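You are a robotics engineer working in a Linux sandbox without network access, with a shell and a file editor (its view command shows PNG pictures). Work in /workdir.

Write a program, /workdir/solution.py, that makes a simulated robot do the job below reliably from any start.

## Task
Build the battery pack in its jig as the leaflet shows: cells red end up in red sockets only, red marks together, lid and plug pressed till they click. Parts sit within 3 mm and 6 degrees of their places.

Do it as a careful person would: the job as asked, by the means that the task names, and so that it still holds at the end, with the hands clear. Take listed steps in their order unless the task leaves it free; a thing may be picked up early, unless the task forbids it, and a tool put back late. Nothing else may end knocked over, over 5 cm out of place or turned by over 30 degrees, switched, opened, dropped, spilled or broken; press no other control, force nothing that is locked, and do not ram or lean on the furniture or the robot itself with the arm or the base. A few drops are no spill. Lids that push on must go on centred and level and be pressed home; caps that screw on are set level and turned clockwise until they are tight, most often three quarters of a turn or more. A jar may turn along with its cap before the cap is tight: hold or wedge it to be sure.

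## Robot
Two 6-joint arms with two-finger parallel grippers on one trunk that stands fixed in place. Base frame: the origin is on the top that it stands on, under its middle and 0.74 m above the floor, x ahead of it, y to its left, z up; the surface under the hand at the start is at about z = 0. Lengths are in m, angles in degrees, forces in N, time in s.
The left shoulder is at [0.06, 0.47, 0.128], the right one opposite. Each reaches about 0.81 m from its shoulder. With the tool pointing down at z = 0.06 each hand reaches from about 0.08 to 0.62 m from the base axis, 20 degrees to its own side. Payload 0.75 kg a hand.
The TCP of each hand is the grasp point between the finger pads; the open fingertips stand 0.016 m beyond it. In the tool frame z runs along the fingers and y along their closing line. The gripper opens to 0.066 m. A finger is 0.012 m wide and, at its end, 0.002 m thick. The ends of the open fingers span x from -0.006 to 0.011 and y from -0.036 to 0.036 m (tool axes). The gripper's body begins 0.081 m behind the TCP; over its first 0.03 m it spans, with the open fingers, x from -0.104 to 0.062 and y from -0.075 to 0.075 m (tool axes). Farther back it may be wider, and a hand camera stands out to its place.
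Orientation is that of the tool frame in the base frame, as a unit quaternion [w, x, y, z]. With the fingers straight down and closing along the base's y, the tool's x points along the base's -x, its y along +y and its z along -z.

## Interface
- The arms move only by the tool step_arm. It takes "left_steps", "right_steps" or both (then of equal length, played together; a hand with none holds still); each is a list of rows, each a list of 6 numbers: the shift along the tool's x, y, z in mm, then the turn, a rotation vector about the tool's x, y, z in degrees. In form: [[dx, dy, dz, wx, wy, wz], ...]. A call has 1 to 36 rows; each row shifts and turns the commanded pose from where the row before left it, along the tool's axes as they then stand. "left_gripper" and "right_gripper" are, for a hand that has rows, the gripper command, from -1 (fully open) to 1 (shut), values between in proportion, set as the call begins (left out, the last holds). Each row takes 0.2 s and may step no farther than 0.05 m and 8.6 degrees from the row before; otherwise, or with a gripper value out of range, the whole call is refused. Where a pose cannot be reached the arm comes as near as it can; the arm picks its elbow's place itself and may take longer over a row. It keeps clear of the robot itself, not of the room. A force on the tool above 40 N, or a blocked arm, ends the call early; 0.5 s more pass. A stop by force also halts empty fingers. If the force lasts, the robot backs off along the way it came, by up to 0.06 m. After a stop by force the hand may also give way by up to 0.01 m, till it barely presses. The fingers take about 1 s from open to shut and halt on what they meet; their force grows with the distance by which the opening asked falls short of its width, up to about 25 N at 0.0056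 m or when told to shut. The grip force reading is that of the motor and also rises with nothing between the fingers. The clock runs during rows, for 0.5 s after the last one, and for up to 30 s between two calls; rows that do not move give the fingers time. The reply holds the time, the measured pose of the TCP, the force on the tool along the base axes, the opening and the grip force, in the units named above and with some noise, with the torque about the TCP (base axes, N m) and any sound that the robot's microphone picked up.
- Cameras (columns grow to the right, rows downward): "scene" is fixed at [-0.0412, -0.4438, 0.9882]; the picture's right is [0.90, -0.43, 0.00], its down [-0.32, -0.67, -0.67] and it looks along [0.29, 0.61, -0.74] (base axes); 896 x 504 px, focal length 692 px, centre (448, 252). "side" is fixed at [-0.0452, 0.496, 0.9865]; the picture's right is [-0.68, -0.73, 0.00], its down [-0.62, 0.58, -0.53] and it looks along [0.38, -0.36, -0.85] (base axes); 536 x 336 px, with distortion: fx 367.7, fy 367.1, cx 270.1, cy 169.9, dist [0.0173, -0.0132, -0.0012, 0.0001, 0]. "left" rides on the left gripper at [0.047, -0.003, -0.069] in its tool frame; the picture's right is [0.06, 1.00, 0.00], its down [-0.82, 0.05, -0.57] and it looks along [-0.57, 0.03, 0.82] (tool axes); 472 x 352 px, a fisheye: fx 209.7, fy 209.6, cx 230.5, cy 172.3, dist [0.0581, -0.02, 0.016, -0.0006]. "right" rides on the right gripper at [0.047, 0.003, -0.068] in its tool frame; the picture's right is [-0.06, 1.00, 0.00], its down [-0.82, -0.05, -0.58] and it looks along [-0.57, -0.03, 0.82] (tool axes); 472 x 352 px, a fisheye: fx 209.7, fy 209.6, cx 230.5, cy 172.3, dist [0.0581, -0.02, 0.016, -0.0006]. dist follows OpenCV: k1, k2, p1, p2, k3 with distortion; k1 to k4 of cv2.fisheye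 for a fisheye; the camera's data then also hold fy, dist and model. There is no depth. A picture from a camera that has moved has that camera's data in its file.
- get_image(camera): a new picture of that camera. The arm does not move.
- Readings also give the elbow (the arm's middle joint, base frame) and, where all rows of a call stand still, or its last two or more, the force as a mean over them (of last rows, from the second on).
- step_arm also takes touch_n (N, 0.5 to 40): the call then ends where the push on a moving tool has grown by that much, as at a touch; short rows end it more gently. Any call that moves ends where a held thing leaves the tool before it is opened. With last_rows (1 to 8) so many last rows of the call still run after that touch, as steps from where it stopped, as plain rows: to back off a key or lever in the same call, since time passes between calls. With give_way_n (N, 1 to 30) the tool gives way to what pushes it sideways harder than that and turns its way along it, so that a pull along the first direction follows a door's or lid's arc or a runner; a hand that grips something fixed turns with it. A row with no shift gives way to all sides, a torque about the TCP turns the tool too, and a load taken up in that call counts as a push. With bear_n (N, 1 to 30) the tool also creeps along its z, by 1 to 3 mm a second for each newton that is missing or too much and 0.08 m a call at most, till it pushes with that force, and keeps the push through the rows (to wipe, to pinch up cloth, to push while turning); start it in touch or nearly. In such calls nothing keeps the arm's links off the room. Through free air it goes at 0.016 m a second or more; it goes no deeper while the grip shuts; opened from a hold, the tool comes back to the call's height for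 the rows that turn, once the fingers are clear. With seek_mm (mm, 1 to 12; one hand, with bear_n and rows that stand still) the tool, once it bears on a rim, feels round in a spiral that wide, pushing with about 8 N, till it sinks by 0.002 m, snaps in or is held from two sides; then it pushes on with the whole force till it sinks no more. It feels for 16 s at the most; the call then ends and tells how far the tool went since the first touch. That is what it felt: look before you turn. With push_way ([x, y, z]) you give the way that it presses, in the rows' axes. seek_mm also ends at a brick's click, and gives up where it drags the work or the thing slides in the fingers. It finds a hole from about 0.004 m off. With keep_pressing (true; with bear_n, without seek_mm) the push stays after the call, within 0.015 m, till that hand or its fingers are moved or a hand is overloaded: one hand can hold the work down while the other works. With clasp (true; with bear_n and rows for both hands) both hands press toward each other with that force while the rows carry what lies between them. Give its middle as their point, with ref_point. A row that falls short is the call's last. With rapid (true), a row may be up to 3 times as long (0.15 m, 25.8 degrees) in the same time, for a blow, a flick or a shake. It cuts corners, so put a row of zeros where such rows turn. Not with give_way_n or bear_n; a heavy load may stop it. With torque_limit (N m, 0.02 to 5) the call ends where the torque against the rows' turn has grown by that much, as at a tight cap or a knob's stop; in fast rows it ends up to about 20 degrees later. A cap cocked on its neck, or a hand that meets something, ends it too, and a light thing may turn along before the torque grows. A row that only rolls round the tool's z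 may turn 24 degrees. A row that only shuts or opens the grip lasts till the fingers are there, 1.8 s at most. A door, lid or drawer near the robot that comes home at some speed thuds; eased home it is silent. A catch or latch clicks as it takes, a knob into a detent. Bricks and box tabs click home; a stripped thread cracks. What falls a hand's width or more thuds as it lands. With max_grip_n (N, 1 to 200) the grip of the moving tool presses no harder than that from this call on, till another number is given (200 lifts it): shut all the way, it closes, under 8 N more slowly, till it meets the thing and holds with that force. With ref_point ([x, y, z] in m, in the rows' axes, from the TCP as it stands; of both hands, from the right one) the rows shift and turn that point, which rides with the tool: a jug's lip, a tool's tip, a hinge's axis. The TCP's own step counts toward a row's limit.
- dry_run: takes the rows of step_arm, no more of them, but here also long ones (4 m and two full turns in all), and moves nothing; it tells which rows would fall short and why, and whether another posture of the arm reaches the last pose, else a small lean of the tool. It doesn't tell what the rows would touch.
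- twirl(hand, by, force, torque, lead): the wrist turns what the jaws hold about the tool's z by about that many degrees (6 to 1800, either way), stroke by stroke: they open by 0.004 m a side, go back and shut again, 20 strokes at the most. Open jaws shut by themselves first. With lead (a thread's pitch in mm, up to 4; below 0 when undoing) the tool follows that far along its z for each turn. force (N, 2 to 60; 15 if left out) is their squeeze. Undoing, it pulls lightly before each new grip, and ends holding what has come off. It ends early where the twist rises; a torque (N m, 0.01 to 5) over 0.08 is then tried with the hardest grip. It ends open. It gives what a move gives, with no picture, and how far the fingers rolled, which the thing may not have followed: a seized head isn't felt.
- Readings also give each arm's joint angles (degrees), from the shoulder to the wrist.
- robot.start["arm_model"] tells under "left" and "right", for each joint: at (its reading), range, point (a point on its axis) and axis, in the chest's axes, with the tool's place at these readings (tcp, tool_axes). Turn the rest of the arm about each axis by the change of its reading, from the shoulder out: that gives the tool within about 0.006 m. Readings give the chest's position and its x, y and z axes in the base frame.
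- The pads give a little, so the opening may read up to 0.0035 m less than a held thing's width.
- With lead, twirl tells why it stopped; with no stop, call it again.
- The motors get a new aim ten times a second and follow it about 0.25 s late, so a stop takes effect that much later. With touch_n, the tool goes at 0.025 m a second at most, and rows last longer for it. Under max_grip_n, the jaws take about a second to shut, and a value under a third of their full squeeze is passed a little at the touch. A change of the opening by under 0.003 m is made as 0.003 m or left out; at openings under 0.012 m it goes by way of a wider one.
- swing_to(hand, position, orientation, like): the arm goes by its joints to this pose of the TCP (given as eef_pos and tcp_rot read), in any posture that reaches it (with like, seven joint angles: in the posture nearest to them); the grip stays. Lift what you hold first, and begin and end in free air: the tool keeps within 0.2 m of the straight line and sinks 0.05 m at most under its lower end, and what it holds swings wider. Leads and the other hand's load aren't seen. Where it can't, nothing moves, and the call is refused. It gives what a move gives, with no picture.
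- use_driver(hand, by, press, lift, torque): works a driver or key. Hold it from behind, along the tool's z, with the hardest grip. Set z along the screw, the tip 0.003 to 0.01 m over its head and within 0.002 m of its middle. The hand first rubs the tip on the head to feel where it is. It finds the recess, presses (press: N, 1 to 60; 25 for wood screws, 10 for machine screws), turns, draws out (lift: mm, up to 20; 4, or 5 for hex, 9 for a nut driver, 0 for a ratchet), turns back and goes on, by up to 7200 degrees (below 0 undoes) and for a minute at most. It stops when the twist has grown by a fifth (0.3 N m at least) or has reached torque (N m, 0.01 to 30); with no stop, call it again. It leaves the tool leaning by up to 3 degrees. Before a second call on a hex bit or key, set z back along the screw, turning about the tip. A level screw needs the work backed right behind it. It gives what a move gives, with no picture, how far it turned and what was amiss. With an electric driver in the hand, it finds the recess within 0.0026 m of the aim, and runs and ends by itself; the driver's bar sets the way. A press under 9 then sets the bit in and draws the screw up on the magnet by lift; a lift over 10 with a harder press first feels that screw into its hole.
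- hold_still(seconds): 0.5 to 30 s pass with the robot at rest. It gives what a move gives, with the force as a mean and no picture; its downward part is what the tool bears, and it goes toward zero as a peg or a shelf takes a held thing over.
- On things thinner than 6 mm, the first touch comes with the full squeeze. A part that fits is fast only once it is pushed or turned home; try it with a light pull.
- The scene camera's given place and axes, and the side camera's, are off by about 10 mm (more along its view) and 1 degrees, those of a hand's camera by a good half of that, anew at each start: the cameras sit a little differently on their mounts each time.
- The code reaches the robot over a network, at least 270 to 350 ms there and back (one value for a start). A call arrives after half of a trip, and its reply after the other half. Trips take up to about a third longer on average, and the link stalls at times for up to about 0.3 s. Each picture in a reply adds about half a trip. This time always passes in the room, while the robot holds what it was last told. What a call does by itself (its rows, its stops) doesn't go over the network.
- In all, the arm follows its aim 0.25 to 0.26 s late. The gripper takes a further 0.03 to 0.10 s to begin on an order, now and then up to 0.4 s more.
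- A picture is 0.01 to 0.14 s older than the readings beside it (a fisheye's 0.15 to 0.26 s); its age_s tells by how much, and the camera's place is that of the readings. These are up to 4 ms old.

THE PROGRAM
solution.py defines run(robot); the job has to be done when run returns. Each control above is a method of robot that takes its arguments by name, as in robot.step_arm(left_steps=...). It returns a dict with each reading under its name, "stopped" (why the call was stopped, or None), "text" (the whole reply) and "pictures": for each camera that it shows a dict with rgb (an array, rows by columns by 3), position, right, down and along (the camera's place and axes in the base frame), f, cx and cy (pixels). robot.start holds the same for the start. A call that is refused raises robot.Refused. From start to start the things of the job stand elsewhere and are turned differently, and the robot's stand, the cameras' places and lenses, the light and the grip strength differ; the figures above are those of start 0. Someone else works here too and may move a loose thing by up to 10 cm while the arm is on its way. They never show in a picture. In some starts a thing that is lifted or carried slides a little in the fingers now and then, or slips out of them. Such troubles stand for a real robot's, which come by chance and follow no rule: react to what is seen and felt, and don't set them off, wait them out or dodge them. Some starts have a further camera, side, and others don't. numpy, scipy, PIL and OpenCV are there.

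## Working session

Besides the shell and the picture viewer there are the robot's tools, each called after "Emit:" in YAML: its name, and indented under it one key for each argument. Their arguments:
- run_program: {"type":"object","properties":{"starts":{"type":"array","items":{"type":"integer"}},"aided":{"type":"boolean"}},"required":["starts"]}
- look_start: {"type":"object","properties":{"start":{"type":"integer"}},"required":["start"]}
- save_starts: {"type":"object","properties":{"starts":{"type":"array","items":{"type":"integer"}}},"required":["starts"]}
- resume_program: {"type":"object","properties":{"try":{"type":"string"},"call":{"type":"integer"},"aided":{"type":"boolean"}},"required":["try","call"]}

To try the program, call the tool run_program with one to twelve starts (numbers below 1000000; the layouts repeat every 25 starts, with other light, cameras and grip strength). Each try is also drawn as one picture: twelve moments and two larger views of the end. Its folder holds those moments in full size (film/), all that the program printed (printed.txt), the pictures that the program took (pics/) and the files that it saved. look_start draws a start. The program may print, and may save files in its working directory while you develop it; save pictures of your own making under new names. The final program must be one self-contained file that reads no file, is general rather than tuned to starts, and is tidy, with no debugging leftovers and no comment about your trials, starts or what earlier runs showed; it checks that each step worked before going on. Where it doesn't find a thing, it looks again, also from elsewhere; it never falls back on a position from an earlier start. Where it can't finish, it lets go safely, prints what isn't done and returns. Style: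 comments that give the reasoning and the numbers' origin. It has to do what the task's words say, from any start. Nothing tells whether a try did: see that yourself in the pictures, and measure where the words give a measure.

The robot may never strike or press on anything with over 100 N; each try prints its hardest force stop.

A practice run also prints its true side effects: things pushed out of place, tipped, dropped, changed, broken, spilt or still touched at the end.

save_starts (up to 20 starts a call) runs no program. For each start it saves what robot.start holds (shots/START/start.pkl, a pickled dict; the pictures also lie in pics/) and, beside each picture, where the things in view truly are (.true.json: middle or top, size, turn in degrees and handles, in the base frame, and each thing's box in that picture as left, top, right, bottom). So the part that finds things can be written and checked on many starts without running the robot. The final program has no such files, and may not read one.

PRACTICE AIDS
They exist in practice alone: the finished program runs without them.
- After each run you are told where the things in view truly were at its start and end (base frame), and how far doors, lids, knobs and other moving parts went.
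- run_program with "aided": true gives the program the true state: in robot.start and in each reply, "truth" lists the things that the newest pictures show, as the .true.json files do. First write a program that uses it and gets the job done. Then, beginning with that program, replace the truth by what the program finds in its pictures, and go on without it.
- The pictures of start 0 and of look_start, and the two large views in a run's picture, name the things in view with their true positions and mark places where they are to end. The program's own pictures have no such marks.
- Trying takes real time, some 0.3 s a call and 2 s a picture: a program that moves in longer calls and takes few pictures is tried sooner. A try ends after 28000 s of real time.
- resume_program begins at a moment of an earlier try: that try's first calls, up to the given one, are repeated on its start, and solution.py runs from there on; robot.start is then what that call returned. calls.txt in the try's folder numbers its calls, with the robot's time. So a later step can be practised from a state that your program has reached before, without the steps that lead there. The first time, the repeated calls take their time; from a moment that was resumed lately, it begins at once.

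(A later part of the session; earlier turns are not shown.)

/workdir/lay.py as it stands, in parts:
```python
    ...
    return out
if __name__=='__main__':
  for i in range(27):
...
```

View /workdir/runs/003_start19/pics/000_scene.png

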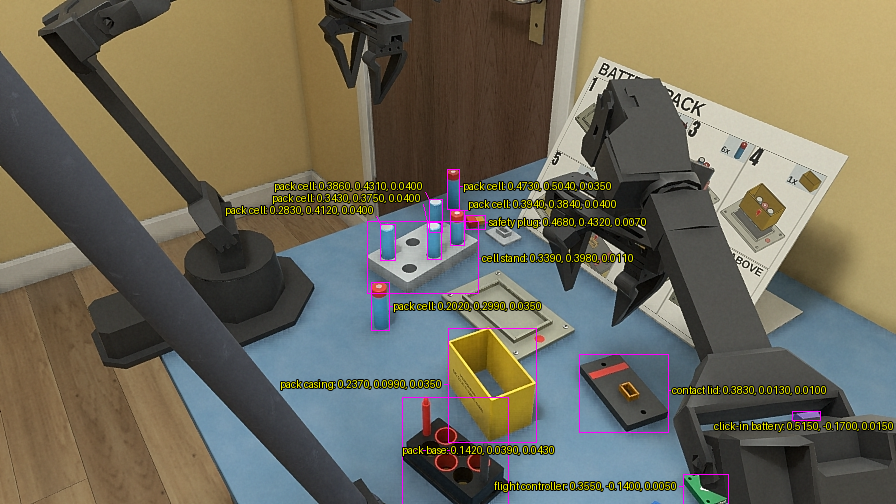

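```bash
cd /workdir; python3 -c "
import cv2, numpy as np,pickle
for i in range(40):
    d=pickle.load(open(f'shots/{i}/start.pkl','rb'))
    print(i,d['left_eef_pos'],d['left_tcp_rot'],d['right_eef_pos'],{k:(v['rgb'].shape[:2],round(v['f']),v.get('model')) for k,v in d['pictures'].items()})
"; python3 -c "
import json,glob
for f in glob.glob('/workdir/shots/*/pics/*scene.true.json'):
    for t in json.load(open(f))['things']:
        if t['name'] in ('plug stand',): print(f[15:18],t)
"
```

```text
0 [0.3166, 0.4829, 0.2407] [-0.006, 0.0, 1.0, 0.001] [0.3952, -0.4707, 0.2033] {'scene': ((504, 896), 692, None), 'right': ((352, 472), 210, 'fisheye'), 'left': ((352, 472), 210, 'fisheye'), 'side': ((336, 536), 368, 'radial')}
1 [0.3839, 0.4378, 0.2892] [-0.007, 0.0, 1.0, 0.001] [0.3953, -0.4692, 0.2033] {'scene': ((504, 896), 692, None), 'right': ((352, 472), 210, 'fisheye'), 'left': ((352, 472), 210, 'fisheye'), 'side': ((336, 536), 448, 'radial')}
2 [0.2953, 0.3571, 0.2573] [-0.005, 0.001, 1.0, 0.003] [0.3956, -0.4697, 0.2037] {'scene': ((504, 896), 692, None), 'right': ((352, 472), 210, 'fisheye'), 'left': ((352, 472), 210, 'fisheye'), 'side': ((336, 536), 448, 'radial')}
3 [0.3364, 0.3749, 0.2826] [-0.005, 0.0, 1.0, 0.003] [0.3958, -0.4708, 0.2032] {'scene': ((504, 896), 692, None), 'right': ((352, 472), 210, 'fisheye'), 'left': ((352, 472), 210, 'fisheye'), 'side': ((336, 536), 448, 'radial')}
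4 [0.3142, 0.3661, 0.2349] [-0.005, 0.001, 1.0, 0.003] [0.3951, -0.4692, 0.2033] {'scene': ((504, 896), 692, None), 'right': ((352, 472), 210, 'fisheye'), 'left': ((352, 472), 210, 'fisheye'), 'side': ((336, 536), 333, 'radial')}
5 [0.3364, 0.4393, 0.3182] [-0.005, -0.001, 1.0, 0.001] [0.3953, -0.4693, 0.2032] {'scene': ((504, 896), 692, None), 'right': ((352, 472), 210, 'fisheye'), 'left': ((352, 472), 210, 'fisheye'), 'side': ((336, 536), 448, 'radial')}
6 [0.3315, 0.3582, 0.2963] [-0.005, 0.001, 1.0, 0.004] [0.3958, -0.4694, 0.2035] {'scene': ((504, 896), 692, None), 'right': ((352, 472), 210, 'fisheye'), 'left': ((352, 472), 210, 'fisheye'), 'side': ((336, 536), 448, 'radial')}
7 [0.3348, 0.4294, 0.3275] [-0.005, 0.0, 1.0, -0.001] [0.3955, -0.471, 0.2035] {'scene': ((504, 896), 581, None), 'right': ((352, 472), 210, 'fisheye'), 'left': ((352, 472), 210, 'fisheye'), 'side': ((336, 536), 448, 'radial')}
8 [0.2824, 0.3088, 0.3423] [-0.005, 0.0, 1.0, 0.004] [0.3952, -0.4692, 0.2032] {'scene': ((504, 896), 692, None), 'right': ((352, 472), 210, 'fisheye'), 'left': ((352, 472), 210, 'fisheye'), 'side': ((336, 536), 448, 'radial')}
9 [0.3501, 0.4803, 0.2685] [-0.007, 0.002, 1.0, 0.0] [0.3954, -0.469, 0.2032] {'scene': ((504, 896), 692, None), 'right': ((352, 472), 210, 'fisheye'), 'left': ((352, 472), 210, 'fisheye'), 'side': ((336, 536), 448, 'radial')}
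10 [0.3615, 0.3824, 0.2449] [-0.006, 0.0, 1.0, 0.002] [0.3954, -0.4695, 0.2035] {'scene': ((504, 896), 692, None), 'right': ((352, 472), 210, 'fisheye'), 'left': ((352, 472), 210, 'fisheye'), 'side': ((336, 536), 448, 'radial')}
11 [0.3312, 0.4404, 0.2938] [-0.006, 0.0, 1.0, 0.001] [0.3956, -0.4692, 0.2032] {'scene': ((504, 896), 692, None), 'right': ((352, 472), 210, 'fisheye'), 'left': ((352, 472), 210, 'fisheye'), 'side': ((336, 536), 448, 'radial')}
12 [0.3102, 0.4824, 0.3135] [-0.006, 0.0, 1.0, 0.001] [0.3955, -0.4696, 0.2031] {'scene': ((504, 896), 692, None), 'right': ((352, 472), 210, 'fisheye'), 'left': ((352, 472), 210, 'fisheye'), 'side': ((336, 536), 448, 'radial')}
13 [0.3071, 0.4673, 0.2684] [-0.006, 0.001, 1.0, -0.001] [0.3955, -0.4694, 0.2035] {'scene': ((504, 896), 692, None), 'right': ((352, 472), 210, 'fisheye'), 'left': ((352, 472), 210, 'fisheye'), 'side': ((336, 536), 448, 'radial')}
14 [0.3157, 0.3578, 0.3278] [-0.005, 0.0, 1.0, 0.002] [0.289, 0.0086, 0.2104] {'scene': ((504, 896), 692, None), 'right': ((352, 472), 210, 'fisheye'), 'left': ((352, 472), 210, 'fisheye'), 'side': ((336, 536), 448, 'radial')}
15 [0.3339, 0.4704, 0.2666] [-0.007, 0.002, 1.0, 0.002] [0.289, 0.002, 0.2099] {'scene': ((504, 896), 692, None), 'right': ((352, 472), 210, 'fisheye'), 'left': ((352, 472), 210, 'fisheye'), 'side': ((336, 536), 364, 'radial')}
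16 [0.2803, 0.4035, 0.3037] [-0.005, 0.0, 1.0, 0.002] [0.3956, -0.4693, 0.203] {'scene': ((504, 896), 692, None), 'right': ((352, 472), 210, 'fisheye'), 'left': ((352, 472), 210, 'fisheye'), 'side': ((336, 536), 448, 'radial')}
17 [0.2733, 0.3171, 0.3188] [-0.005, 0.0, 1.0, 0.004] [0.3957, -0.4694, 0.2034] {'scene': ((504, 896), 692, None), 'right': ((352, 472), 210, 'fisheye'), 'left': ((352, 472), 210, 'fisheye'), 'side': ((336, 536), 448, 'radial')}
18 [0.3817, 0.3966, 0.3004] [-0.007, 0.001, 1.0, 0.003] [0.3956, -0.4706, 0.2034] {'scene': ((504, 896), 692, None), 'right': ((352, 472), 210, 'fisheye'), 'left': ((352, 472), 210, 'fisheye'), 'side': ((336, 536), 448, 'radial')}
19 [0.2667, 0.4156, 0.3042] [-0.004, 0.0, 1.0, 0.003] [0.2889, 0.0065, 0.2098] {'scene': ((504, 896), 684, None), 'right': ((352, 472), 210, 'fisheye'), 'left': ((352, 472), 210, 'fisheye'), 'side': ((336, 536), 448, 'radial')}
20 [0.3253, 0.4811, 0.2355] [-0.006, 0.0, 1.0, -0.001] [0.3954, -0.4703, 0.203] {'scene': ((504, 896), 626, None), 'right': ((352, 472), 210, 'fisheye'), 'left': ((352, 472), 210, 'fisheye'), 'side': ((336, 536), 448, 'radial')}
21 [0.2713, 0.374, 0.2797] [-0.005, 0.001, 1.0, 0.003] [0.3951, -0.4709, 0.2032] {'scene': ((504, 896), 574, None), 'right': ((352, 472), 210, 'fisheye'), 'left': ((352, 472), 210, 'fisheye'), 'side': ((336, 536), 448, 'radial')}
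22 [0.2966, 0.3432, 0.262] [-0.005, 0.0, 1.0, 0.003] [0.3956, -0.4707, 0.203] {'scene': ((504, 896), 692, None), 'right': ((352, 472), 210, 'fisheye'), 'left': ((352, 472), 210, 'fisheye'), 'side': ((336, 536), 443, 'radial')}
23 [0.2903, 0.3718, 0.3299] [-0.005, 0.001, 1.0, 0.003] [0.3954, -0.4693, 0.2033] {'scene': ((504, 896), 692, None), 'right': ((352, 472), 210, 'fisheye'), 'left': ((352, 472), 210, 'fisheye'), 'side': ((336, 536), 444, 'radial')}
24 [0.305, 0.4331, 0.2702] [-0.006, 0.0, 1.0, 0.0] [0.3957, -0.4704, 0.203] {'scene': ((504, 896), 692, None), 'right': ((352, 472), 210, 'fisheye'), 'left': ((352, 472), 210, 'fisheye'), 'side': ((336, 536), 448, 'radial')}
25 [0.3139, 0.4851, 0.2702] [-0.006, 0.0, 1.0, 0.001] [0.3952, -0.4707, 0.2031] {'scene': ((504, 896), 692, None), 'right': ((352, 472), 210, 'fisheye'), 'left': ((352, 472), 210, 'fisheye'), 'side': ((336, 536), 448, 'radial')}
26 [0.3255, 0.3542, 0.2442] [-0.006, 0.001, 1.0, 0.002] [0.3953, -0.4692, 0.2035] {'scene': ((504, 896), 692, None), 'right': ((352, 472), 210, 'fisheye'), 'left': ((352, 472), 210, 'fisheye'), 'side': ((336, 536), 448, 'radial')}
27 [0.2686, 0.41, 0.3348] [-0.005, 0.0, 1.0, 0.002] [0.3956, -0.4697, 0.2035] {'scene': ((504, 896), 681, None), 'right': ((352, 472), 210, 'fisheye'), 'left': ((352, 472), 210, 'fisheye'), 'side': ((336, 536), 448, 'radial')}
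28 [0.3088, 0.3502, 0.2392] [-0.004, 0.001, 1.0, 0.004] [0.3953, -0.4708, 0.2033] {'scene': ((504, 896), 692, None), 'right': ((352, 472), 210, 'fisheye'), 'left': ((352, 472), 210, 'fisheye'), 'side': ((336, 536), 448, 'radial')}
29 [0.2897, 0.3023, 0.3393] [-0.004, 0.0, 1.0, 0.004] [0.3955, -0.4694, 0.2033] {'scene': ((504, 896), 566, None), 'right': ((352, 472), 210, 'fisheye'), 'left': ((352, 472), 210, 'fisheye'), 'side': ((336, 536), 448, 'radial')}
30 [0.3013, 0.3319, 0.2904] [-0.004, 0.0, 1.0, 0.004] [0.2887, 0.0113, 0.2102] {'scene': ((504, 896), 692, None), 'right': ((352, 472), 210, 'fisheye'), 'left': ((352, 472), 210, 'fisheye'), 'side': ((336, 536), 448, 'radial')}
31 [0.339, 0.3795, 0.2567] [-0.005, 0.0, 1.0, 0.003] [0.3956, -0.4694, 0.2035] {'scene': ((504, 896), 692, None), 'right': ((352, 472), 210, 'fisheye'), 'left': ((352, 472), 210, 'fisheye'), 'side': ((336, 536), 429, 'radial')}
32 [0.3049, 0.4664, 0.2747] [-0.005, 0.001, 1.0, 0.0] [0.3952, -0.4709, 0.2035] {'scene': ((504, 896), 692, None), 'right': ((352, 472), 210, 'fisheye'), 'left': ((352, 472), 210, 'fisheye'), 'side': ((336, 536), 448, 'radial')}
33 [0.3391, 0.4335, 0.2695] [-0.006, -0.001, 1.0, 0.0] [0.395, -0.4688, 0.2031] {'scene': ((504, 896), 692, None), 'right': ((352, 472), 210, 'fisheye'), 'left': ((352, 472), 210, 'fisheye'), 'side': ((336, 536), 448, 'radial')}
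34 [0.329, 0.4245, 0.2774] [-0.007, 0.0, 1.0, 0.001] [0.3956, -0.4691, 0.2031] {'scene': ((504, 896), 692, None), 'right': ((352, 472), 210, 'fisheye'), 'left': ((352, 472), 210, 'fisheye'), 'side': ((336, 536), 281, 'radial')}
35 [0.3568, 0.47, 0.2634] [-0.006, 0.0, 1.0, 0.001] [0.3956, -0.4694, 0.2033] {'scene': ((504, 896), 692, None), 'right': ((352, 472), 210, 'fisheye'), 'left': ((352, 472), 210, 'fisheye'), 'side': ((336, 536), 448, 'radial')}
36 [0.327, 0.3426, 0.2434] [-0.006, 0.001, 1.0, 0.004] [0.2888, 0.0114, 0.2092] {'scene': ((504, 896), 692, None), 'right': ((352, 472), 210, 'fisheye'), 'left': ((352, 472), 210, 'fisheye'), 'side': ((336, 536), 448, 'radial')}
37 [0.3566, 0.4395, 0.2469] [-0.006, 0.0, 1.0, 0.002] [0.3953, -0.4694, 0.2033] {'scene': ((504, 896), 692, None), 'right': ((352, 472), 210, 'fisheye'), 'left': ((352, 472), 210, 'fisheye'), 'side': ((336, 536), 448, 'radial')}
38 [0.3135, 0.4845, 0.2542] [-0.006, 0.0, 1.0, -0.001] [0.3955, -0.4695, 0.2032] {'scene': ((504, 896), 692, None), 'right': ((352, 472), 210, 'fisheye'), 'left': ((352, 472), 210, 'fisheye'), 'side': ((336, 536), 448, 'radial')}
39 [0.3811, 0.4093, 0.2414] [-0.007, 0.0, 1.0, 0.002] [0.2889, 0.0099, 0.21] {'scene': ((504, 896), 692, None), 'right': ((352, 472), 210, 'fisheye'), 'left': ((352, 472), 210, 'fisheye'), 'side': ((336, 536), 448, 'radial')}
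39/ {'name': 'plug stand', 'centre': [0.385, 0.375, 0.007], 'size': [0.05, 0.04, 0.014], 'yaw': -90.0, 'tilt': 0, 'foot_top_z': [0.0, 0.014], 'box': [424, 222, 461, 249]}
35/ {'name': 'plug stand', 'centre': [0.485, 0.375, 0.007], 'size': [0.05, 0.04, 0.014], 'yaw': -90.0, 'tilt': 0, 'foot_top_z': [0.0, 0.014], 'box': [463, 228, 493, 247]}
26/ {'name': 'plug stand', 'centre': [0.439, 0.367, 0.007], 'size': [0.05, 0.04, 0.014], 'yaw': -100.0, 'tilt': 0, 'foot_top_z': [0.0, 0.014], 'box': [299, 329, 335, 356]}
9/p {'name': 'plug stand', 'centre': [0.437, 0.367, 0.007], 'size': [0.05, 0.04, 0.014], 'yaw': -98.0, 'tilt': 0, 'foot_top_z': [0.0, 0.014], 'box': [503, 216, 528, 238]}
11/ {'name': 'plug stand', 'centre': [0.385, 0.375, 0.007], 'size': [0.05, 0.04, 0.014], 'yaw': -90.0, 'tilt': 0, 'foot_top_z': [0.0, 0.014], 'box': [400, 263, 422, 275]}
14/ {'name': 'plug stand', 'centre': [0.385, 0.375, 0.007], 'size': [0.05, 0.04, 0.014], 'yaw': -90.0, 'tilt': 0, 'foot_top_z': [0.0, 0.014], 'box': [287, 338, 332, 377]}
30/ {'name': 'plug stand', 'centre': [0.485, 0.375, 0.007], 'size': [0.05, 0.04, 0.014], 'yaw': -90.0, 'tilt': 0, 'foot_top_z': [0.0, 0.014], 'box': [222, 357, 268, 389]}
36/ {'name': 'plug stand', 'centre': [0.385, 0.375, 0.007], 'size': [0.05, 0.04, 0.014], 'yaw': -90.0, 'tilt': 0, 'foot_top_z': [0.0, 0.014], 'box': [491, 227, 519, 248]}
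31/ {'name': 'plug stand', 'centre': [0.498, 0.391, 0.007], 'size': [0.05, 0.04, 0.014], 'yaw': -94.0, 'tilt': 0, 'foot_top_z': [0.0, 0.014], 'box': [442, 176, 457, 190]}
20/ {'name': 'plug stand', 'centre': [0.435, 0.375, 0.007], 'size': [0.05, 0.04, 0.014], 'yaw': -90.0, 'tilt': 0, 'foot_top_z': [0.0, 0.014], 'box': [421, 180, 439, 196]}
10/ {'name': 'plug stand', 'centre': [0.485, 0.375, 0.007], 'size': [0.05, 0.04, 0.014], 'yaw': -90.0, 'tilt': 0, 'foot_top_z': [0.0, 0.014], 'box': [411, 190, 434, 205]}
18/ {'name': 'plug stand', 'centre': [0.485, 0.375, 0.007], 'size': [0.05, 0.04, 0.014], 'yaw': -90.0, 'tilt': 0, 'foot_top_z': [0.0, 0.014], 'box': [508, 182, 537, 205]}
15/ {'name': 'plug stand', 'centre': [0.493, 0.393, 0.007], 'size': [0.05, 0.04, 0.014], 'yaw': -61.0, 'tilt': 0, 'foot_top_z': [0.0, 0.014], 'box': [277, 344, 312, 381]}
37/ {'name': 'plug stand', 'centre': [0.44, 0.379, 0.007], 'size': [0.05, 0.04, 0.014], 'yaw': -95.0, 'tilt': 0, 'foot_top_z': [0.0, 0.014], 'box': [447, 225, 476, 246]}
4/p {'name': 'plug stand', 'centre': [0.485, 0.375, 0.007], 'size': [0.05, 0.04, 0.014], 'yaw': -90.0, 'tilt': 0, 'foot_top_z': [0.0, 0.014], 'box': [463, 215, 493, 236]}
1/p {'name': 'plug stand', 'centre': [0.439, 0.367, 0.007], 'size': [0.05, 0.04, 0.014], 'yaw': -100.0, 'tilt': 0, 'foot_top_z': [0.0, 0.014], 'box': [410, 217, 432, 232]}
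28/ {'name': 'plug stand', 'centre': [0.485, 0.375, 0.007], 'size': [0.05, 0.04, 0.014], 'yaw': -90.0, 'tilt': 0, 'foot_top_z': [0.0, 0.014], 'box': [482, 203, 512, 225]}
34/ {'name': 'plug stand', 'centre': [0.437, 0.367, 0.007], 'size': [0.05, 0.04, 0.014], 'yaw': -98.0, 'tilt': 0, 'foot_top_z': [0.0, 0.014], 'box': [391, 171, 411, 190]}
```

```bash
mkdir -p /workdir/dev; cd /workdir; cat > solution.py <<'E'
import numpy as np, pickle
from scipy.spatial.transform import Rotation as Rot
def qR(q): return Rot.from_quat([q[1],q[2],q[3],q[0]]).as_matrix()
DOWN=np.diag([-1.,1,-1])
def run(robot):
    log=[]
    last=[robot.start]
    def show(tag,r):
        last[0]=r
        R=qR(r['left_tcp_rot'])
        print(tag,r['time'],r['left_eef_pos'],np.round(Rot.from_matrix(R@DOWN.T).as_rotvec(degrees=True),2),r['left_ft_force'],r['left_joint angles'],r['stopped'],list(r.get('pictures',{})))
        log.append((tag,r))
    show('start',robot.start)
    r=robot.step_arm(left_steps=[[0]*6]); print(r['text']); print(r.keys()); show('zero',r)
    for i in range(3): show('zero',robot.step_arm(left_steps=[[0]*6]))
    for i in range(8): show('x-1',robot.step_arm(left_steps=[[-1,0,0,0,0,0]]))
    for i in range(8): show('x+1',robot.step_arm(left_steps=[[1,0,0,0,0,0]]))
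    for i in range(8): show('y-1',robot.step_arm(left_steps=[[0,-1,0,0,0,0]]))
    for i in range(8): show('y+1',robot.step_arm(left_steps=[[0,1,0,0,0,0]]))
    for i in range(10): show('z-1',robot.step_arm(left_steps=[[0,0,-1,0,0,0]]))
    for i in range(10): show('z+1',robot.step_arm(left_steps=[[0,0,1,0,0,0]]))
    show('y-250',robot.step_arm(left_steps=[[0,-25,0,0,0,0]]*10))
    show('hold',robot.hold_still(seconds=1))
    r=robot.get_image(camera='left'); print(r['text']); show('img',r)
    show('z+100',robot.step_arm(left_steps=[[0,0,25,0,0,0]]*4))
    show('hold',robot.hold_still(seconds=1))
    show('img',robot.get_image(camera='left'))
    print(robot.dry_run(left_steps=[[-400,0,0,0,0,0]]))
    r=robot.swing_to(hand='left',position=[0.3,0.1,0.2],orientation=[0,0,1,0]); print(r['text']); show('swing',r)
    show('zero',robot.step_arm(left_steps=[[0]*6]))
    show('img',robot.get_image(camera='left'))
    pickle.dump(log,open('log.pkl','wb'))
E
```

```text
(no output)
```

Emit:
run_program:
  starts: [0]
  aided: true

```text
start 0: the program crashed; ended at 66 s after 59 calls; force stops 0; side effects: none; picture: runs/004_start0/film.png
truly, at the start (base frame, m): pack base middle [0.215, 0.142, 0.043], turned 91.0 degrees; pack cell middle [0.186, 0.227, 0.035], turned -143.0 degrees; pack cell middle [0.229, 0.412, 0.04], turned -99.0 degrees; pack cell middle [0.264, 0.49, 0.035], turned 26.0 degrees; pack cell middle [0.273, 0.356, 0.04], turned -99.0 degrees; pack cell middle [0.449, 0.254, 0.035], turned -2.0 degrees; pack cell middle [0.332, 0.396, 0.04], turned -99.0 degrees; pack casing middle [0.44, 0.064, 0.035], turned -172.0 degrees; contact lid middle [0.487, -0.027, 0.01], turned 11.0 degrees; safety plug middle [0.449, 0.504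, 0.007], turned 15.0 degrees; cell stand middle [0.277, 0.38, 0.011], turned -99.0 degrees; motor arm middle [0.387, -0.273, 0.018], turned -89.0 degrees; motor arm middle [0.458, -0.273, 0.018], turned -86.0 degrees; motor arm middle [0.315, -0.273, 0.018], turned -93.0 degrees; leaflet middle [0.679, -0.505, 0.133], turned -90.0 degrees; motor arm middle [0.252, -0.273, 0.018], turned -88.0 degrees
truly, at the end (base frame, m): pack base middle [0.215, 0.142, 0.043], turned 91.0 degrees; pack cell middle [0.186, 0.227, 0.035], turned -143.0 degrees; pack cell middle [0.229, 0.412, 0.04], turned -99.0 degrees; pack cell middle [0.264, 0.49, 0.035], turned 26.0 degrees; pack cell middle [0.273, 0.356, 0.04], turned -99.0 degrees; pack cell middle [0.449, 0.254, 0.035], turned -2.0 degrees; pack cell middle [0.332, 0.396, 0.04], turned -99.0 degrees; pack casing middle [0.44, 0.064, 0.035], turned -172.0 degrees; contact lid middle [0.487, -0.027, 0.01], turned 11.0 degrees; safety plug middle [0.449, 0.504, 0.007], turned 15.0 degrees; motor arm middle [0.387, -0.273, 0.018], turned -89.0 degrees; cell stand middle [0.277, 0.38, 0.011], turned -99.0 degrees; motor arm middle [0.458, -0.273, 0.018], turned -86.0 degrees; motor arm middle [0.315, -0.273, 0.018], turned -93.0 degrees; leaflet middle [0.679, -0.505, 0.133], turned -90.0 degrees; motor arm middle [0.252, -0.273, 0.018], turned -88.0 degrees
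 106.7, -0.2, 93.3, -2.7] None []
z-1 46.8 [0.3154, 0.483, 0.2422] [0.11 1.38 0.  ] [0.4, -0.1, -4.1] [-2.7, -18.6, 0.0, 106.6, -0.2, 93.5, -2.8] None []
z-1 47.9 [0.3159, 0.483, 0.2437] [0.11 1.26 0.  ] [0.0, -0.3, -4.3] [-2.8, -18.6, 0.0, 106.3, -0.2, 93.6, -2.8] None []
z-1 49.0 [0.316, 0.4829, 0.2452] [0.11 1.15 0.  ] [-1.0, 0.0, -3.7] [-2.8, -18.6, 0.0, 106.0, -0.2, 93.9, -2.8] None []
z-1 50.0 [0.3158, 0.483, 0.2468] [0.11 1.15 0.  ] [-0.4, -0.3, -4.2] [-2.8, -18.6, 0.0, 105.7, -0.2, 94.1, -2.8] None []
z+1 51.1 [0.3159, 0.483, 0.2471] [0.11 1.15 0.  ] [-3.0, -0.4, -3.7] [-2.8, -18.6, 0.0, 105.7, -0.2, 94.1, -2.8] None []
z+1 52.2 [0.3161, 0.4831, 0.2473] [0.11 1.15 0.  ] [2.0, -0.3, 1.1] [-2.8, -18.6, 0.0, 105.6, -0.2, 94.1, -2.8] None []
z+1 53.3 [0.3166, 0.4829, 0.2472] [0.11 0.92 0.  ] [3.0, 0.4, 2.8] [-2.8, -18.6, 0.0, 105.6, -0.2, 93.9, -2.8] None []
z+1 54.4 [0.317, 0.4829, 0.2472] [0.11 0.69 0.  ] [2.7, 0.0, 3.8] [-2.8, -18.6, 0.0, 105.7, -0.2, 93.7, -2.8] None []
z+1 55.5 [0.3172, 0.483, 0.246] [0.11 0.8  0.  ] [4.1, 0.0, 3.9] [-2.8, -18.6, 0.0, 105.9, -0.2, 93.6, -2.8] None []
z+1 56.6 [0.3173, 0.483, 0.2459] [0.11 0.69 0.  ] [2.5, 1.0, 1.7] [-2.8, -18.6, 0.0, 105.9, -0.2, 93.5, -2.8] None []
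z+1 57.7 [0.3176, 0.4829, 0.2456] [0.11 0.57 0.  ] [2.9, -0.3, 3.8] [-2.8, -18.6, 0.0, 106.0, -0.1, 93.3, -2.8] None []
z+1 58.8 [0.3179, 0.483, 0.2441] [0.11 0.57 0.  ] [3.8, 0.1, 2.9] [-2.8, -18.7, 0.0, 106.3, -0.1, 93.0, -2.8] None []
z+1 59.8 [0.3178, 0.4832, 0.2426] [0.11 0.57 0.  ] [3.4, -0.3, 2.8] [-2.8, -18.7, 0.0, 106.5, -0.1, 92.7, -2.8] None []
z+1 60.9 [0.3179, 0.4832, 0.2423] [0.11 0.57 0.  ] [2.2, -0.4, 2.7] [-2.8, -18.7, 0.0, 106.6, -0.1, 92.6, -2.8] None []
y-250 63.8 [0.3153, 0.2354, 0.2392] [0.57 0.46 0.  ] [-3.7, 3.4, -2.8] [42.6, -1.9, 0.0, 90.2, 0.0, 92.5, 42.6] None []
hold 65.7 [0.3157, 0.2351, 0.2395] [0.46 0.46 0.  ] [-4.5, 3.9, -3.1] [42.6, -1.8, 0.0, 90.0, 0.0, 92.6, 42.6] None []
taken
Traceback (most recent call last):
  File "solution.py", line 24, in run
    r=robot.get_image(camera='left'); print(r['text']); show('img',r)
                                                        ~~~~^^^^^^^^^
  File "solution.py", line 10, in show
    R=qR(r['left_tcp_rot'])
         ~^^^^^^^^^^^^^^^^
KeyError: 'left_tcp_rot'
```

```bash
cd /workdir; ls runs/004_start0 runs/004_start0/*/; head -c 7000 runs/004_start0/printed.txt; head -5 runs/004_start0/calls.txt
```

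```text
runs/004_start0:
calls.txt
film
film.png
pics
printed.txt
solution.py

runs/004_start0/film/:
00_0s.png
01_5s.png
02_11s.png
03_22s.png
04_27s.png
05_32s.png
06_38s.png
07_44s.png
08_49s.png
09_60s.png
10_66s.png
11_66s.png

runs/004_start0/pics/:
000_left.json
000_left.png
000_right.json
000_right.png
000_scene.json
000_scene.png
000_side.json
000_side.png
071_left.json
071_left.png
start 0.0 [0.3166, 0.4829, 0.2407] [0.11 0.69 0.  ] [-0.3, -0.7, 0.4] [-2.8, -18.8, 0.0, 107.1, -0.1, 92.5, -2.8] None ['scene', 'right', 'left', 'side']
time: 0.9
left_eef_pos: [0.3166, 0.4829, 0.2407]
left_tcp_rot: [-0.006, 0.0, 1.0, 0.002]
left_ft_force: [-1.2, 1.0, -1.3]
left_mean force: [-1.01, 0.44, -0.84]
left_ft_torque: [-0.05, -0.1, -0.03]
left_opening: 0.066
left_gripper_force: 0.1
left_joint angles: [-2.7, -18.8, 0.0, 107.1, -0.2, 92.5, -2.7]
left_elbow: [0.02, 0.4679, 0.431]
right_eef_pos: [0.3953, -0.4706, 0.2033]
right_tcp_rot: [-0.007, 0.0, 1.0, -0.002]
right_ft_force: [1.4, 0.2, 1.8]
right_mean force: [1.37, 0.05, 1.02]
right_ft_torque: [0.04, 0.15, 0.0]
right_opening: 0.066
right_gripper_force: 0.0
right_joint angles: [0.0, -3.8, 0.0, 99.2, -0.2, 85.5, -0.1]
right_elbow: [0.1001, -0.4701, 0.4309]
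left joints allow a turn about the tool's z of: [170.0, -170.0]
chest position: [0.0001, -0.0, 0.128]
chest axes: [[1.0, 0.0, 0.0], [0.0, 1.0, 0.0], [0.0, 0.0, 1.0]]
dict_keys(['stopped', 'text', 'time', 'left_eef_pos', 'left_tcp_rot', 'left_ft_force', 'left_mean force', 'left_ft_torque', 'left_opening', 'left_gripper_force', 'left_joint angles', 'left_elbow', 'right_eef_pos', 'right_tcp_rot', 'right_ft_force', 'right_mean force', 'right_ft_torque', 'right_opening', 'right_gripper_force', 'right_joint angles', 'right_elbow', "left joints allow a turn about the tool's z of", 'chest position', 'chest axes', 'truth', 'pictures'])
zero 0.9 [0.3166, 0.4829, 0.2407] [0.23 0.69 0.  ] [-1.2, 1.0, -1.3] [-2.7, -18.8, 0.0, 107.1, -0.2, 92.5, -2.7] None []
zero 2.0 [0.3166, 0.4828, 0.2408] [0.23 0.69 0.  ] [-1.2, 0.7, 0.1] [-2.7, -18.8, 0.0, 107.1, -0.2, 92.5, -2.7] None []
zero 3.1 [0.3166, 0.4828, 0.2408] [0.23 0.69 0.  ] [-0.7, -0.4, -1.2] [-2.7, -18.8, 0.0, 107.1, -0.2, 92.5, -2.7] None []
zero 4.1 [0.3166, 0.4828, 0.2408] [0.23 0.69 0.  ] [-0.8, 0.9, -0.5] [-2.7, -18.8, 0.0, 107.1, -0.2, 92.5, -2.7] None []
x-1 5.2 [0.3167, 0.4828, 0.2408] [0.23 0.69 0.  ] [-2.5, -0.3, 0.4] [-2.7, -18.8, 0.0, 107.1, -0.2, 92.5, -2.7] None []
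x-1 6.3 [0.3171, 0.4828, 0.2402] [0.23 0.92 0.  ] [-3.6, 0.3, -0.8] [-2.7, -18.6, 0.0, 107.0, -0.2, 92.5, -2.7] None []
x-1 7.4 [0.3181, 0.483, 0.2389] [0.23 1.03 0.  ] [-5.0, 0.1, -3.6] [-2.7, -18.3, 0.0, 107.0, -0.3, 92.5, -2.7] None []
x-1 8.5 [0.3183, 0.483, 0.2391] [0.23 1.03 0.  ] [-4.7, -0.3, -2.4] [-2.7, -18.3, 0.0, 106.9, -0.3, 92.5, -2.7] None []
x-1 9.6 [0.3191, 0.483, 0.2392] [0.23 1.03 0.  ] [-3.9, 0.5, -3.7] [-2.7, -18.1, 0.0, 106.7, -0.3, 92.5, -2.7] None []
x-1 10.7 [0.3202, 0.4829, 0.2391] [0.23 1.03 0.  ] [-4.6, -0.1, -1.9] [-2.7, -17.9, 0.0, 106.5, -0.3, 92.5, -2.7] None []
x-1 11.8 [0.3204, 0.4829, 0.2393] [0.23 1.03 0.  ] [-4.0, -1.2, -2.4] [-2.7, -17.9, 0.0, 106.5, -0.3, 92.5, -2.7] None []
x-1 12.9 [0.3228, 0.4832, 0.2395] [0.23 1.15 0.  ] [-3.7, 0.2, -3.4] [-2.7, -17.5, 0.0, 106.1, -0.3, 92.5, -2.7] None []
x+1 13.9 [0.323, 0.4832, 0.2397] [0.23 1.03 0.  ] [-1.3, 0.0, -1.7] [-2.6, -17.4, 0.0, 106.1, -0.3, 92.5, -2.7] None []
x+1 15.0 [0.323, 0.4832, 0.2398] [0.23 1.03 0.  ] [1.3, 1.0, 1.6] [-2.6, -17.4, 0.0, 106.0, -0.3, 92.5, -2.7] None []
x+1 16.1 [0.323, 0.4832, 0.2397] [0.23 1.03 0.  ] [2.9, 0.1, 0.8] [-2.6, -17.5, 0.0, 106.1, -0.3, 92.5, -2.7] None []
x+1 17.2 [0.3229, 0.4832, 0.2396] [0.23 1.03 0.  ] [6.1, 1.7, 2.8] [-2.6, -17.5, 0.0, 106.1, -0.3, 92.4, -2.7] None []
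x+1 18.2 [0.3225, 0.4831, 0.2399] [0.23 1.03 0.  ] [5.2, -0.6, 1.4] [-2.6, -17.6, 0.0, 106.1, -0.3, 92.4, -2.7] None []
x+1 19.3 [0.3214, 0.4831, 0.2398] [0.23 0.92 0.  ] [5.7, 1.1, 1.9] [-2.6, -17.8, 0.0, 106.3, -0.3, 92.4, -2.7] None []
x+1 20.5 [0.3201, 0.4829, 0.2394] [0.23 1.03 0.  ] [5.5, 0.9, 2.8] [-2.6, -18.0, 0.0, 106.6, -0.3, 92.4, -2.7] None []
x+1 21.6 [0.3198, 0.4829, 0.2398] [0.23 0.92 0.  ] [5.5, 1.8, 1.3] [-2.6, -18.1, 0.0, 106.6, -0.3, 92.5, -2.7] None []
y-1 22.7 [0.3189, 0.4828, 0.2396] [0.23 0.92 0.  ] [5.6, 1.1, 2.6] [-2.6, -18.3, 0.0, 106.8, -0.3, 92.5, -2.6] None []
y-1 23.7 [0.3188, 0.482, 0.2395] [0.23 1.03 0.  ] [4.7, 1.0, 2.1] [-2.4, -18.3, 0.0, 106.8, -0.3, 92.5, -2.4] None []
y-1 24.9 [0.3187, 0.4807, 0.2395] [0.34 1.03 0.  ] [3.3, 0.5, 1.4] [-2.2, -18.3, 0.0, 106.8, -0.3, 92.5, -2.2] None []
y-1 26.0 [0.3187, 0.479, 0.2395] [0.34 1.03 0.  ] [3.9, 0.7, 0.6] [-1.8, -18.3, 0.0, 106.8, -0.3, 92.5, -1.8] None []
y-1 27.0 [0.3186, 0.479, 0.2395] [0.34 1.03 0.  ] [4.3, 0.9, 0.7] [-1.7, -18.3, 0.0, 106.9, -0.3, 92.5, -1.8] None []
y-1 28.1 [0.3185, 0.4769, 0.2397] [0.34 1.03 0.  ] [3.9, 0.4, 2.0] [-1.3, -18.3, 0.0, 106.9, -0.3, 92.5, -1.4] None []
y-1 29.2 [0.3184, 0.4759, 0.2395] [0.34 1.03 0.  ] [2.3, 0.4, 1.1] [-1.1, -18.4, 0.0, 106.9, -0.3, 92.5, -1.2] None []
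y-1 30.3 [0.3183, 0.4759, 0.2395] [0.34 1.03 0.  ] [4.0, 0.9, 1.2] [-1.1, -18.4, 0.0, 106.9, -0.3, 92.5, -1.2] None []
y+1 31.4 [0.3182, 0.4759, 0.2395] [0.34 1.03 0.  ] [3.7, 0.8, 0.7] [-1.1, -18.4, 0.0, 106.9, -0.3, 92.5, -1.2] None []
y+1 32.5 [0.3181, 0.4762, 0.2395] [0.34 1.03 0.  ] [2.7, -0.6, 1.1] [-1.1, -18.4, 0.0, 106.9, -0.3, 92.5, -1.2] None []
y+1 33.5 [0.3177, 0.4767, 0.2396] [0.34 1.03 0.  ] [2.8, 0.4, 1.6] [-1.3, -18.4, 0.0, 106.9, -0.3, 92.5, -1.4] None []
y+1 34.6 [0.3179, 0.4773, 0.2395] [0.34 1.03 0.  ] [3.3, 0.0, 0.0] [-1.4, -18.4, 0.0, 107.0, -0.3, 92.5, -1.5] None []
y+1 35.7 [0.318, 0.4786, 0.2394] [0.34 1.03 0.  ] [2.6, -0.5, -0.3] [-1.7, -18.4, 0.0, 107.0, -0.3, 92.5, -1.7] None []
y+1 36.8 [0.3176, 0.4801, 0.2395] [0.34 1.03 0.  ] [2.7, 0.6, -1.0] [-2.0, -18.5, 0.0, 107.0, -0.3, 92.5, -2.0] None []
y+1 37.9 [0.3176, 0.4801, 0.2395] [0.34 1.03 0.  ] [1.7, -0.8, 0.8] [-2.0, -18.5, 0.0, 107.0, -0.3, 92.5, -2.0] None []
y+1 39.0 [0.3174, 0.4815, 0.2397] [0.34 1.03 0.  ] [2.2, 0.5, -0.5] [-2.3, -18.5, 0.0, 107.0, -0.3, 92.6, -2.4] None []
z-1 40.1 [0.3173, 0.4816, 0.2398] [0.34 1.03 0.  ] [2.2, 0.7, 0.3] [-2.3, -18.5, 0.0, 107.0, -0.3, 92.6, -2.4] None []
z-1 41.1 [0.3172, 0.4816, 0.2399] [0.34 1.03 0.  ] [0.2, -0.4, -2.5] [-2.3, -18.5, 0.0, 107.0, -0.3, 92.6, -2.4] None []
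z-1 42.2 [0.3166, 0.4816, 0.24] [0.34 1.15 0.  ] [-1.5, -0.7, -2.9] [-2.3, -18.5, 0.0, 106.9, -0.3, 92.8, -2.4] None []
z-1 43.5 [0.3157, 0.4818, 0.2402] [0.23 1.49 0.  ] [-0.3, 0.1, -3.7] [-2.5, -18.5, 0.0, 106.9, -0.3, 93.1, -2.5] None []
z-1 44.6 [0.3158, 0.4823, 0.2405] [0.11 1.38 0.  ] [0.1, 0.1, -3.1] [-2.7, -18.5, 0.0, 106.8, -0.2, 93.1, -2.7] None []
z-1 45.7 [0.3157, 0.4827, 0.2417] [0.11 1.26 0.  ] [-0.4, -0.9, -3.5] [-2.7, -18.5, 0.0, 106.7, -0.2, 93.3, -2.7] None []
z-1 46.8 [0.3154, 0.483, 0.2422] [0.11 1.38 0.  ] [0.4, -0.1, -4.1] [-2.7, -18.6, 0.0, 106.6, -0.2, 93.5, -2.8] None []
z-1 47.9 [0.3159, 0.483, 0.2437] [0.11 1.26 0.  ] [0.0, -0.3, -4.3] [-2.8, -18.6, 0.0, 106.3, -0.2, 93.6, -2.8] None []
z-1 49.0 [0.316, 0.4829, 0.2452] [0.11 1.15 0.  ] [-1.0, 0.0, -3.7] [-2.8, -18.6, 0.0, 106.0, -0.2, 93.9, -2.8] None []
z-1 50.0 [0.3158, 0.483, 0.2468] [0.11 1.15 0.  ] [-0.4, -0.3, -4.2] [-2.8, -18.6, 0.0, 105.7, -0.2, 94.1, -2.8] None []
z+1 51.1 [0.3159, 0.483, 0.24711 0.9 s step_arm
2 2.0 s step_arm
3 3.1 s step_arm
4 4.1 s step_arm
5 5.2 s step_arm
```

```bash
cd /workdir; cat > dev/xlib.py <<'E'
import numpy as np, pickle, time
from scipy.spatial.transform import Rotation as Rot
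def qR(q): return Rot.from_quat([q[1],q[2],q[3],q[0]]).as_matrix()
def rv(v): return Rot.from_rotvec(v,degrees=True).as_matrix()
DOWN=np.diag([-1.,1,-1])
def tool(yaw=0,pitch=0,roll=0):
    return rv([0,0,yaw])@rv([0,-pitch,0])@rv([roll,0,0])@DOWN
class Arm:
    def __init__(s,robot,side='left'):
        s.robot=robot; s.side=side; s.r=robot.start; s.log=[]
        s.p=s.pos().copy(); s.R=s.rot()
    def pos(s): return np.array(s.r[s.side+'_eef_pos'])
    def rot(s): return qR(s.r[s.side+'_tcp_rot'])
    def rows(s,p,R,step=0.03,turn=8):
        w=Rot.from_matrix(s.R.T@R).as_rotvec(degrees=True)
        n=int(max(1,np.ceil(np.linalg.norm(p-s.p)/step),np.ceil(np.linalg.norm(w)/turn)))
        d=(p-s.p)/n; out=[]; Rc=s.R
        for i in range(n):
            out.append([*map(float,Rc.T@d*1000),*map(float,w/n)]); Rc=Rc@rv(w/n)
        return out
    def go(s,p,R=None,grip=None,step=0.03,rest=1,**kw):
        p=np.array(p,float); R=s.R if R is None else R
        rows=s.rows(p,R,step)+[[0]*6]*rest
        for k in range(0,len(rows),36):
            a={s.side+'_steps':rows[k:k+36],**kw}
            if grip is not None: a[s.side+'_gripper']=grip
            s.r=s.robot.step_arm(**a)
            if s.r['stopped']: print('STOP',s.r['stopped']); break
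        s.p=p; s.R=R
        return s.r
    def snap(s,tag,cam=None):
        cam=cam or s.side
        r=s.robot.get_image(camera=cam)
        s.log.append(dict(tag=tag,pic=r['pictures'][cam],read={k:v for k,v in s.r.items() if k!='pictures'},cmd=(s.p.copy(),s.R.copy()),truth=r.get('truth')))
        return r
    def save(s): pickle.dump(s.log,open('log.pkl','wb'))
E
cat dev/xlib.py > solution.py; cat >> solution.py <<'E'
def run(robot):
    a=Arm(robot)
    T={'jig':(0.335,0.235,0.0),'base':(0.215,0.142,0.03),'stand':(0.277,0.38,0.02),'plug':(0.449,0.504,0.0),'pstand':(0.485,0.375,0.0),'casing':(0.44,0.064,0.04)}
    a.go([0.33,0.3,0.22],tool())
    a.snap('over')
    def view(name,yaw,pitch,z,back=0.0):
        t=np.array(T[name]); R=tool(yaw,pitch)
        d=R@np.array([-0.25,0,0.97]); cam=R@np.array([0.047,0,-0.069])
        k=(z+cam[2]-t[2])/-d[2]
        p=t-k*d-cam
        a.go(p,R); a.snap(f'{name}_{yaw}_{pitch}_{z}')
        print(name,yaw,pitch,z,np.round(p,3),a.pos(),a.r['left_joint angles'])
    try:
        for v in [(0,0,.15),(-90,0,.13),(-90,0,.06),(-90,-15,.05),(-90,20,.05),(-90,0,.12),(0,0,.12),(-45,0,.12),(45,0,.12),(90,0,.12),(0,0,.15)]: view('jig',*v)
        for v in [(0,0,.15),(0,0,.11),(0,30,.11),(-45,0,.11),(-90,0,.11),(-90,30,.11),(-90,0,.15)]: view('base',*v)
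        for v in [(-45,0,.15),(-45,15,.11),(0,15,.11),(-90,10,.11),(-45,0,.15)]: view('casing',*v)
        for v in [(0,0,.15),(0,0,.11),(0,30,.11),(-70,0,.11),(0,0,.15)]: view('stand',*v)
        for v in [(0,0,.12),(0,0,.04),(-60,0,.035),(60,0,.035),(100,0,.035),(15,0,.035),(0,0,.08)]: view('plug',*v)
        for v in [(0,0,.08),(0,0,.04),(-60,0,.04)]: view('pstand',*v)
        a.go([0.4,0.3,0.15],tool(-45))
        T['lid']=(0.487,-0.027,0.01)
        for v in [(-45,25,.12),(-70,25,.11),(-50,35,.1)]: view('lid',*v)
    finally: a.save()
E
```

```text
(no output)
```

Emit:
run_program:
  starts: [0]
  aided: true

```text
start 0: the program ran to its end; ended at 126 s after 85 calls; force stops 0; side effects: cp casing is still touched; picture: runs/005_start0/film.png
truly, at the start (base frame, m): pack base middle [0.215, 0.142, 0.043], turned 91.0 degrees; pack cell middle [0.186, 0.227, 0.035], turned -143.0 degrees; pack cell middle [0.229, 0.412, 0.04], turned -99.0 degrees; pack cell middle [0.264, 0.49, 0.035], turned 26.0 degrees; pack cell middle [0.273, 0.356, 0.04], turned -99.0 degrees; pack cell middle [0.449, 0.254, 0.035], turned -2.0 degrees; pack cell middle [0.332, 0.396, 0.04], turned -99.0 degrees; pack casing middle [0.44, 0.064, 0.035], turned -172.0 degrees; contact lid middle [0.487, -0.027, 0.01], turned 11.0 degrees; safety plug middle [0.449, 0.504, 0.007], turned 15.0 degrees; cell stand middle [0.277, 0.38, 0.011], turned -99.0 degrees; motor arm middle [0.387, -0.273, 0.018], turned -89.0 degrees; motor arm middle [0.458, -0.273, 0.018], turned -86.0 degrees; motor arm middle [0.315, -0.273, 0.018], turned -93.0 degrees; leaflet middle [0.679, -0.505, 0.133], turned -90.0 degrees; motor arm middle [0.252, -0.273, 0.018],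 turned -88.0 degrees
truly, at the end (base frame, m): pack base middle [0.215, 0.142, 0.043], turned 91.0 degrees; pack cell middle [0.186, 0.227, 0.035], turned -143.0 degrees; pack cell middle [0.229, 0.412, 0.04], turned -99.0 degrees; pack cell middle [0.264, 0.49, 0.035], turned 26.0 degrees; pack cell middle [0.273, 0.356, 0.04], turned -99.0 degrees; pack cell middle [0.449, 0.254, 0.035], turned -2.0 degrees; pack cell middle [0.332, 0.396, 0.04], turned -99.0 degrees; pack casing middle [0.434, 0.069, 0.035], turned -171.0 degrees; contact lid middle [0.487, -0.027, 0.01], turned 11.0 degrees; safety plug middle [0.449, 0.504, 0.007], turned 15.0 degrees; flight camera middle [0.425, -0.141, 0.013], turned -78.0 degrees; flight controller middle [0.355, -0.14, 0.005], turned -104.0 degrees; click-in battery middle [0.515, -0.17, 0.015], turned -95.0 degrees; speed controller middle [0.275, -0.14, 0.005], turned -82.0 degrees; motor arm middle [0.387, -0.273, 0.018], turned -89.0 degrees; motor arm middle [0.458, -0.273, 0.018], turned -86.0 degrees
.1815 0.1059] [50.7, -13.1, 0.0, 133.8, 28.7, 40.0, -58.9]
base -90 0 0.15 [0.215 0.144 0.15 ] [0.2154 0.1473 0.1465] [64.6, 2.0, 0.0, 103.4, -0.7, 74.9, -25.3]
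casing -45 0 0.15 [0.441 0.063 0.15 ] [0.4411 0.0649 0.1493] [47.0, 50.0, 0.0, 25.8, -0.7, 105.1, 1.7]
casing -45 15 0.11 [0.435 0.069 0.11 ] [0.4356 0.0723 0.0946] [47.1, 31.7, 0.0, 70.4, -1.3, 64.9, 2.3]
casing 0 15 0.11 [0.433 0.064 0.11 ] [0.4325 0.0671 0.1061] [51.6, 34.6, 0.0, 63.4, -12.4, 73.4, 53.8]
casing -90 10 0.11 [0.44  0.065 0.11 ] [0.4396 0.0657 0.106 ] [44.5, 38.2, 0.0, 56.3, 6.5, 79.0, -46.2]
casing -45 0 0.15 [0.441 0.063 0.15 ] [0.4424 0.0652 0.146 ] [46.8, 50.0, 0.0, 26.3, -0.4, 104.5, 1.4]
stand 0 0 0.15 [0.273 0.38  0.15 ] [0.2761 0.3801 0.1492] [22.9, -21.6, 0.0, 127.0, -0.5, 74.6, 22.9]
stand 0 0 0.11 [0.283 0.38  0.11 ] [0.2847 0.38   0.1133] [22.2, -17.7, 0.0, 131.1, -0.5, 66.4, 22.4]
stand 0 30 0.11 [0.228 0.38  0.11 ] [0.2297 0.3797 0.111 ] [52.5, -44.8, 0.0, 154.1, -29.1, 55.0, 66.1]
stand -70 0 0.11 [0.279 0.374 0.11 ] [0.2767 0.3753 0.1089] [23.6, -18.2, 0.0, 132.4, 0.0, 65.8, -46.2]
stand 0 0 0.15 [0.273 0.38  0.15 ] [0.2713 0.3811 0.1449] [23.2, -21.7, 0.0, 128.0, -0.4, 74.6, 22.9]
plug 0 0 0.12 [0.447 0.504 0.12 ] [0.4456 0.5033 0.1186] [-4.9, 8.6, 0.0, 100.3, -0.2, 71.3, -5.0]
plug 0 0 0.04 [0.468 0.504 0.04 ] [0.4685 0.5054 0.0424] [-4.9, 18.4, 0.0, 102.1, -0.1, 59.5, -5.0]
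plug -60 0 0.035 [0.459 0.487 0.035] [0.459  0.488  0.0299] [-2.6, 18.4, 0.0, 104.8, 0.1, 57.5, -62.5]
plug 60 0 0.035 [0.459 0.521 0.035] [0.4566 0.5207 0.0307] [-7.3, 18.3, 0.0, 104.7, 0.2, 57.7, 52.5]
plug 100 0 0.035 [0.445 0.524 0.035] [0.4459 0.5231 0.0289] [-7.8, 17.0, 0.0, 107.2, 0.0, 56.7, 91.6]
plug 15 0 0.035 [0.469 0.509 0.035] [0.467  0.5104 0.0347] [-5.8, 19.1, 0.0, 102.6, 0.3, 58.5, 9.3]
plug 0 0 0.08 [0.458 0.504 0.08 ] [0.4543 0.5043 0.068 ] [-5.0, 14.7, 0.0, 102.1, 0.1, 64.9, -5.1]
pstand 0 0 0.08 [0.494 0.375 0.08 ] [0.4908 0.3755 0.0786] [12.3, 20.9, 0.0, 90.4, 0.1, 69.1, 12.0]
pstand 0 0 0.04 [0.504 0.375 0.04 ] [0.5026 0.3737 0.0412] [12.2, 25.7, 0.0, 90.4, 0.1, 64.1, 12.0]
pstand -60 0 0.04 [0.494 0.359 0.04 ] [0.4958 0.3607 0.0362] [14.2, 25.7, 0.0, 91.3, -0.3, 63.4, -45.4]
lid -45 25 0.12 [0.449 0.011 0.12 ] [0.4484 0.0162 0.114 ] [50.4, 34.8, 0.0, 63.6, -3.2, 57.9, 6.4]
lid -70 25 0.11 [0.471 0.016 0.11 ] [0.4705 0.0191 0.1042] [44.5, 39.4, 0.0, 57.4, 11.0, 61.4, -28.9]
lid -50 35 0.1 [0.447 0.02  0.1  ] [0.4479 0.0222 0.0839] [49.0, 30.3, 0.0, 80.3, 0.5, 36.4, -1.7]
```

```bash
cd /workdir; cat > dev/sheet.py <<'E'
import sys,pickle,cv2,numpy as np
def sheet(ims,cols,out,labels=None):
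    ims=[np.ascontiguousarray(i) for i in ims]
    if labels:
        for i,l in zip(ims,labels): cv2.putText(i,str(l),(4,16),0,0.55,(255,255,0),2)
    h=max(i.shape[0] for i in ims); w=max(i.shape[1] for i in ims)
    ims=[cv2.copyMakeBorder(i,0,h-i.shape[0],0,w-i.shape[1],0) for i in ims]
    while len(ims)%cols: ims.append(np.zeros_like(ims[0]))
    cv2.imwrite(out,np.vstack([np.hstack(ims[k:k+cols]) for k in range(0,len(ims),cols)])[:,:,::-1])
if __name__=='__main__':
    L=pickle.load(open(sys.argv[1]+'/log.pkl','rb'))
    idx=eval(sys.argv[2]); sc=float(sys.argv[3]) if len(sys.argv)>3 else 1; cols=int(sys.argv[4]) if len(sys.argv)>4 else 4
    sheet([cv2.resize(L[i]['pic']['rgb'],None,fx=sc,fy=sc,interpolation=cv2.INTER_CUBIC) for i in idx],cols,'/tmp/s.png',[f"{i} {L[i]['tag']}" for i in idx])
E
python3 dev/sheet.py runs/005_start0 "[0,1,2,3,5,7,13,14,16,20,21,22,25,26,30,31,33,37,39,41]"
```

```text
(no output)
```

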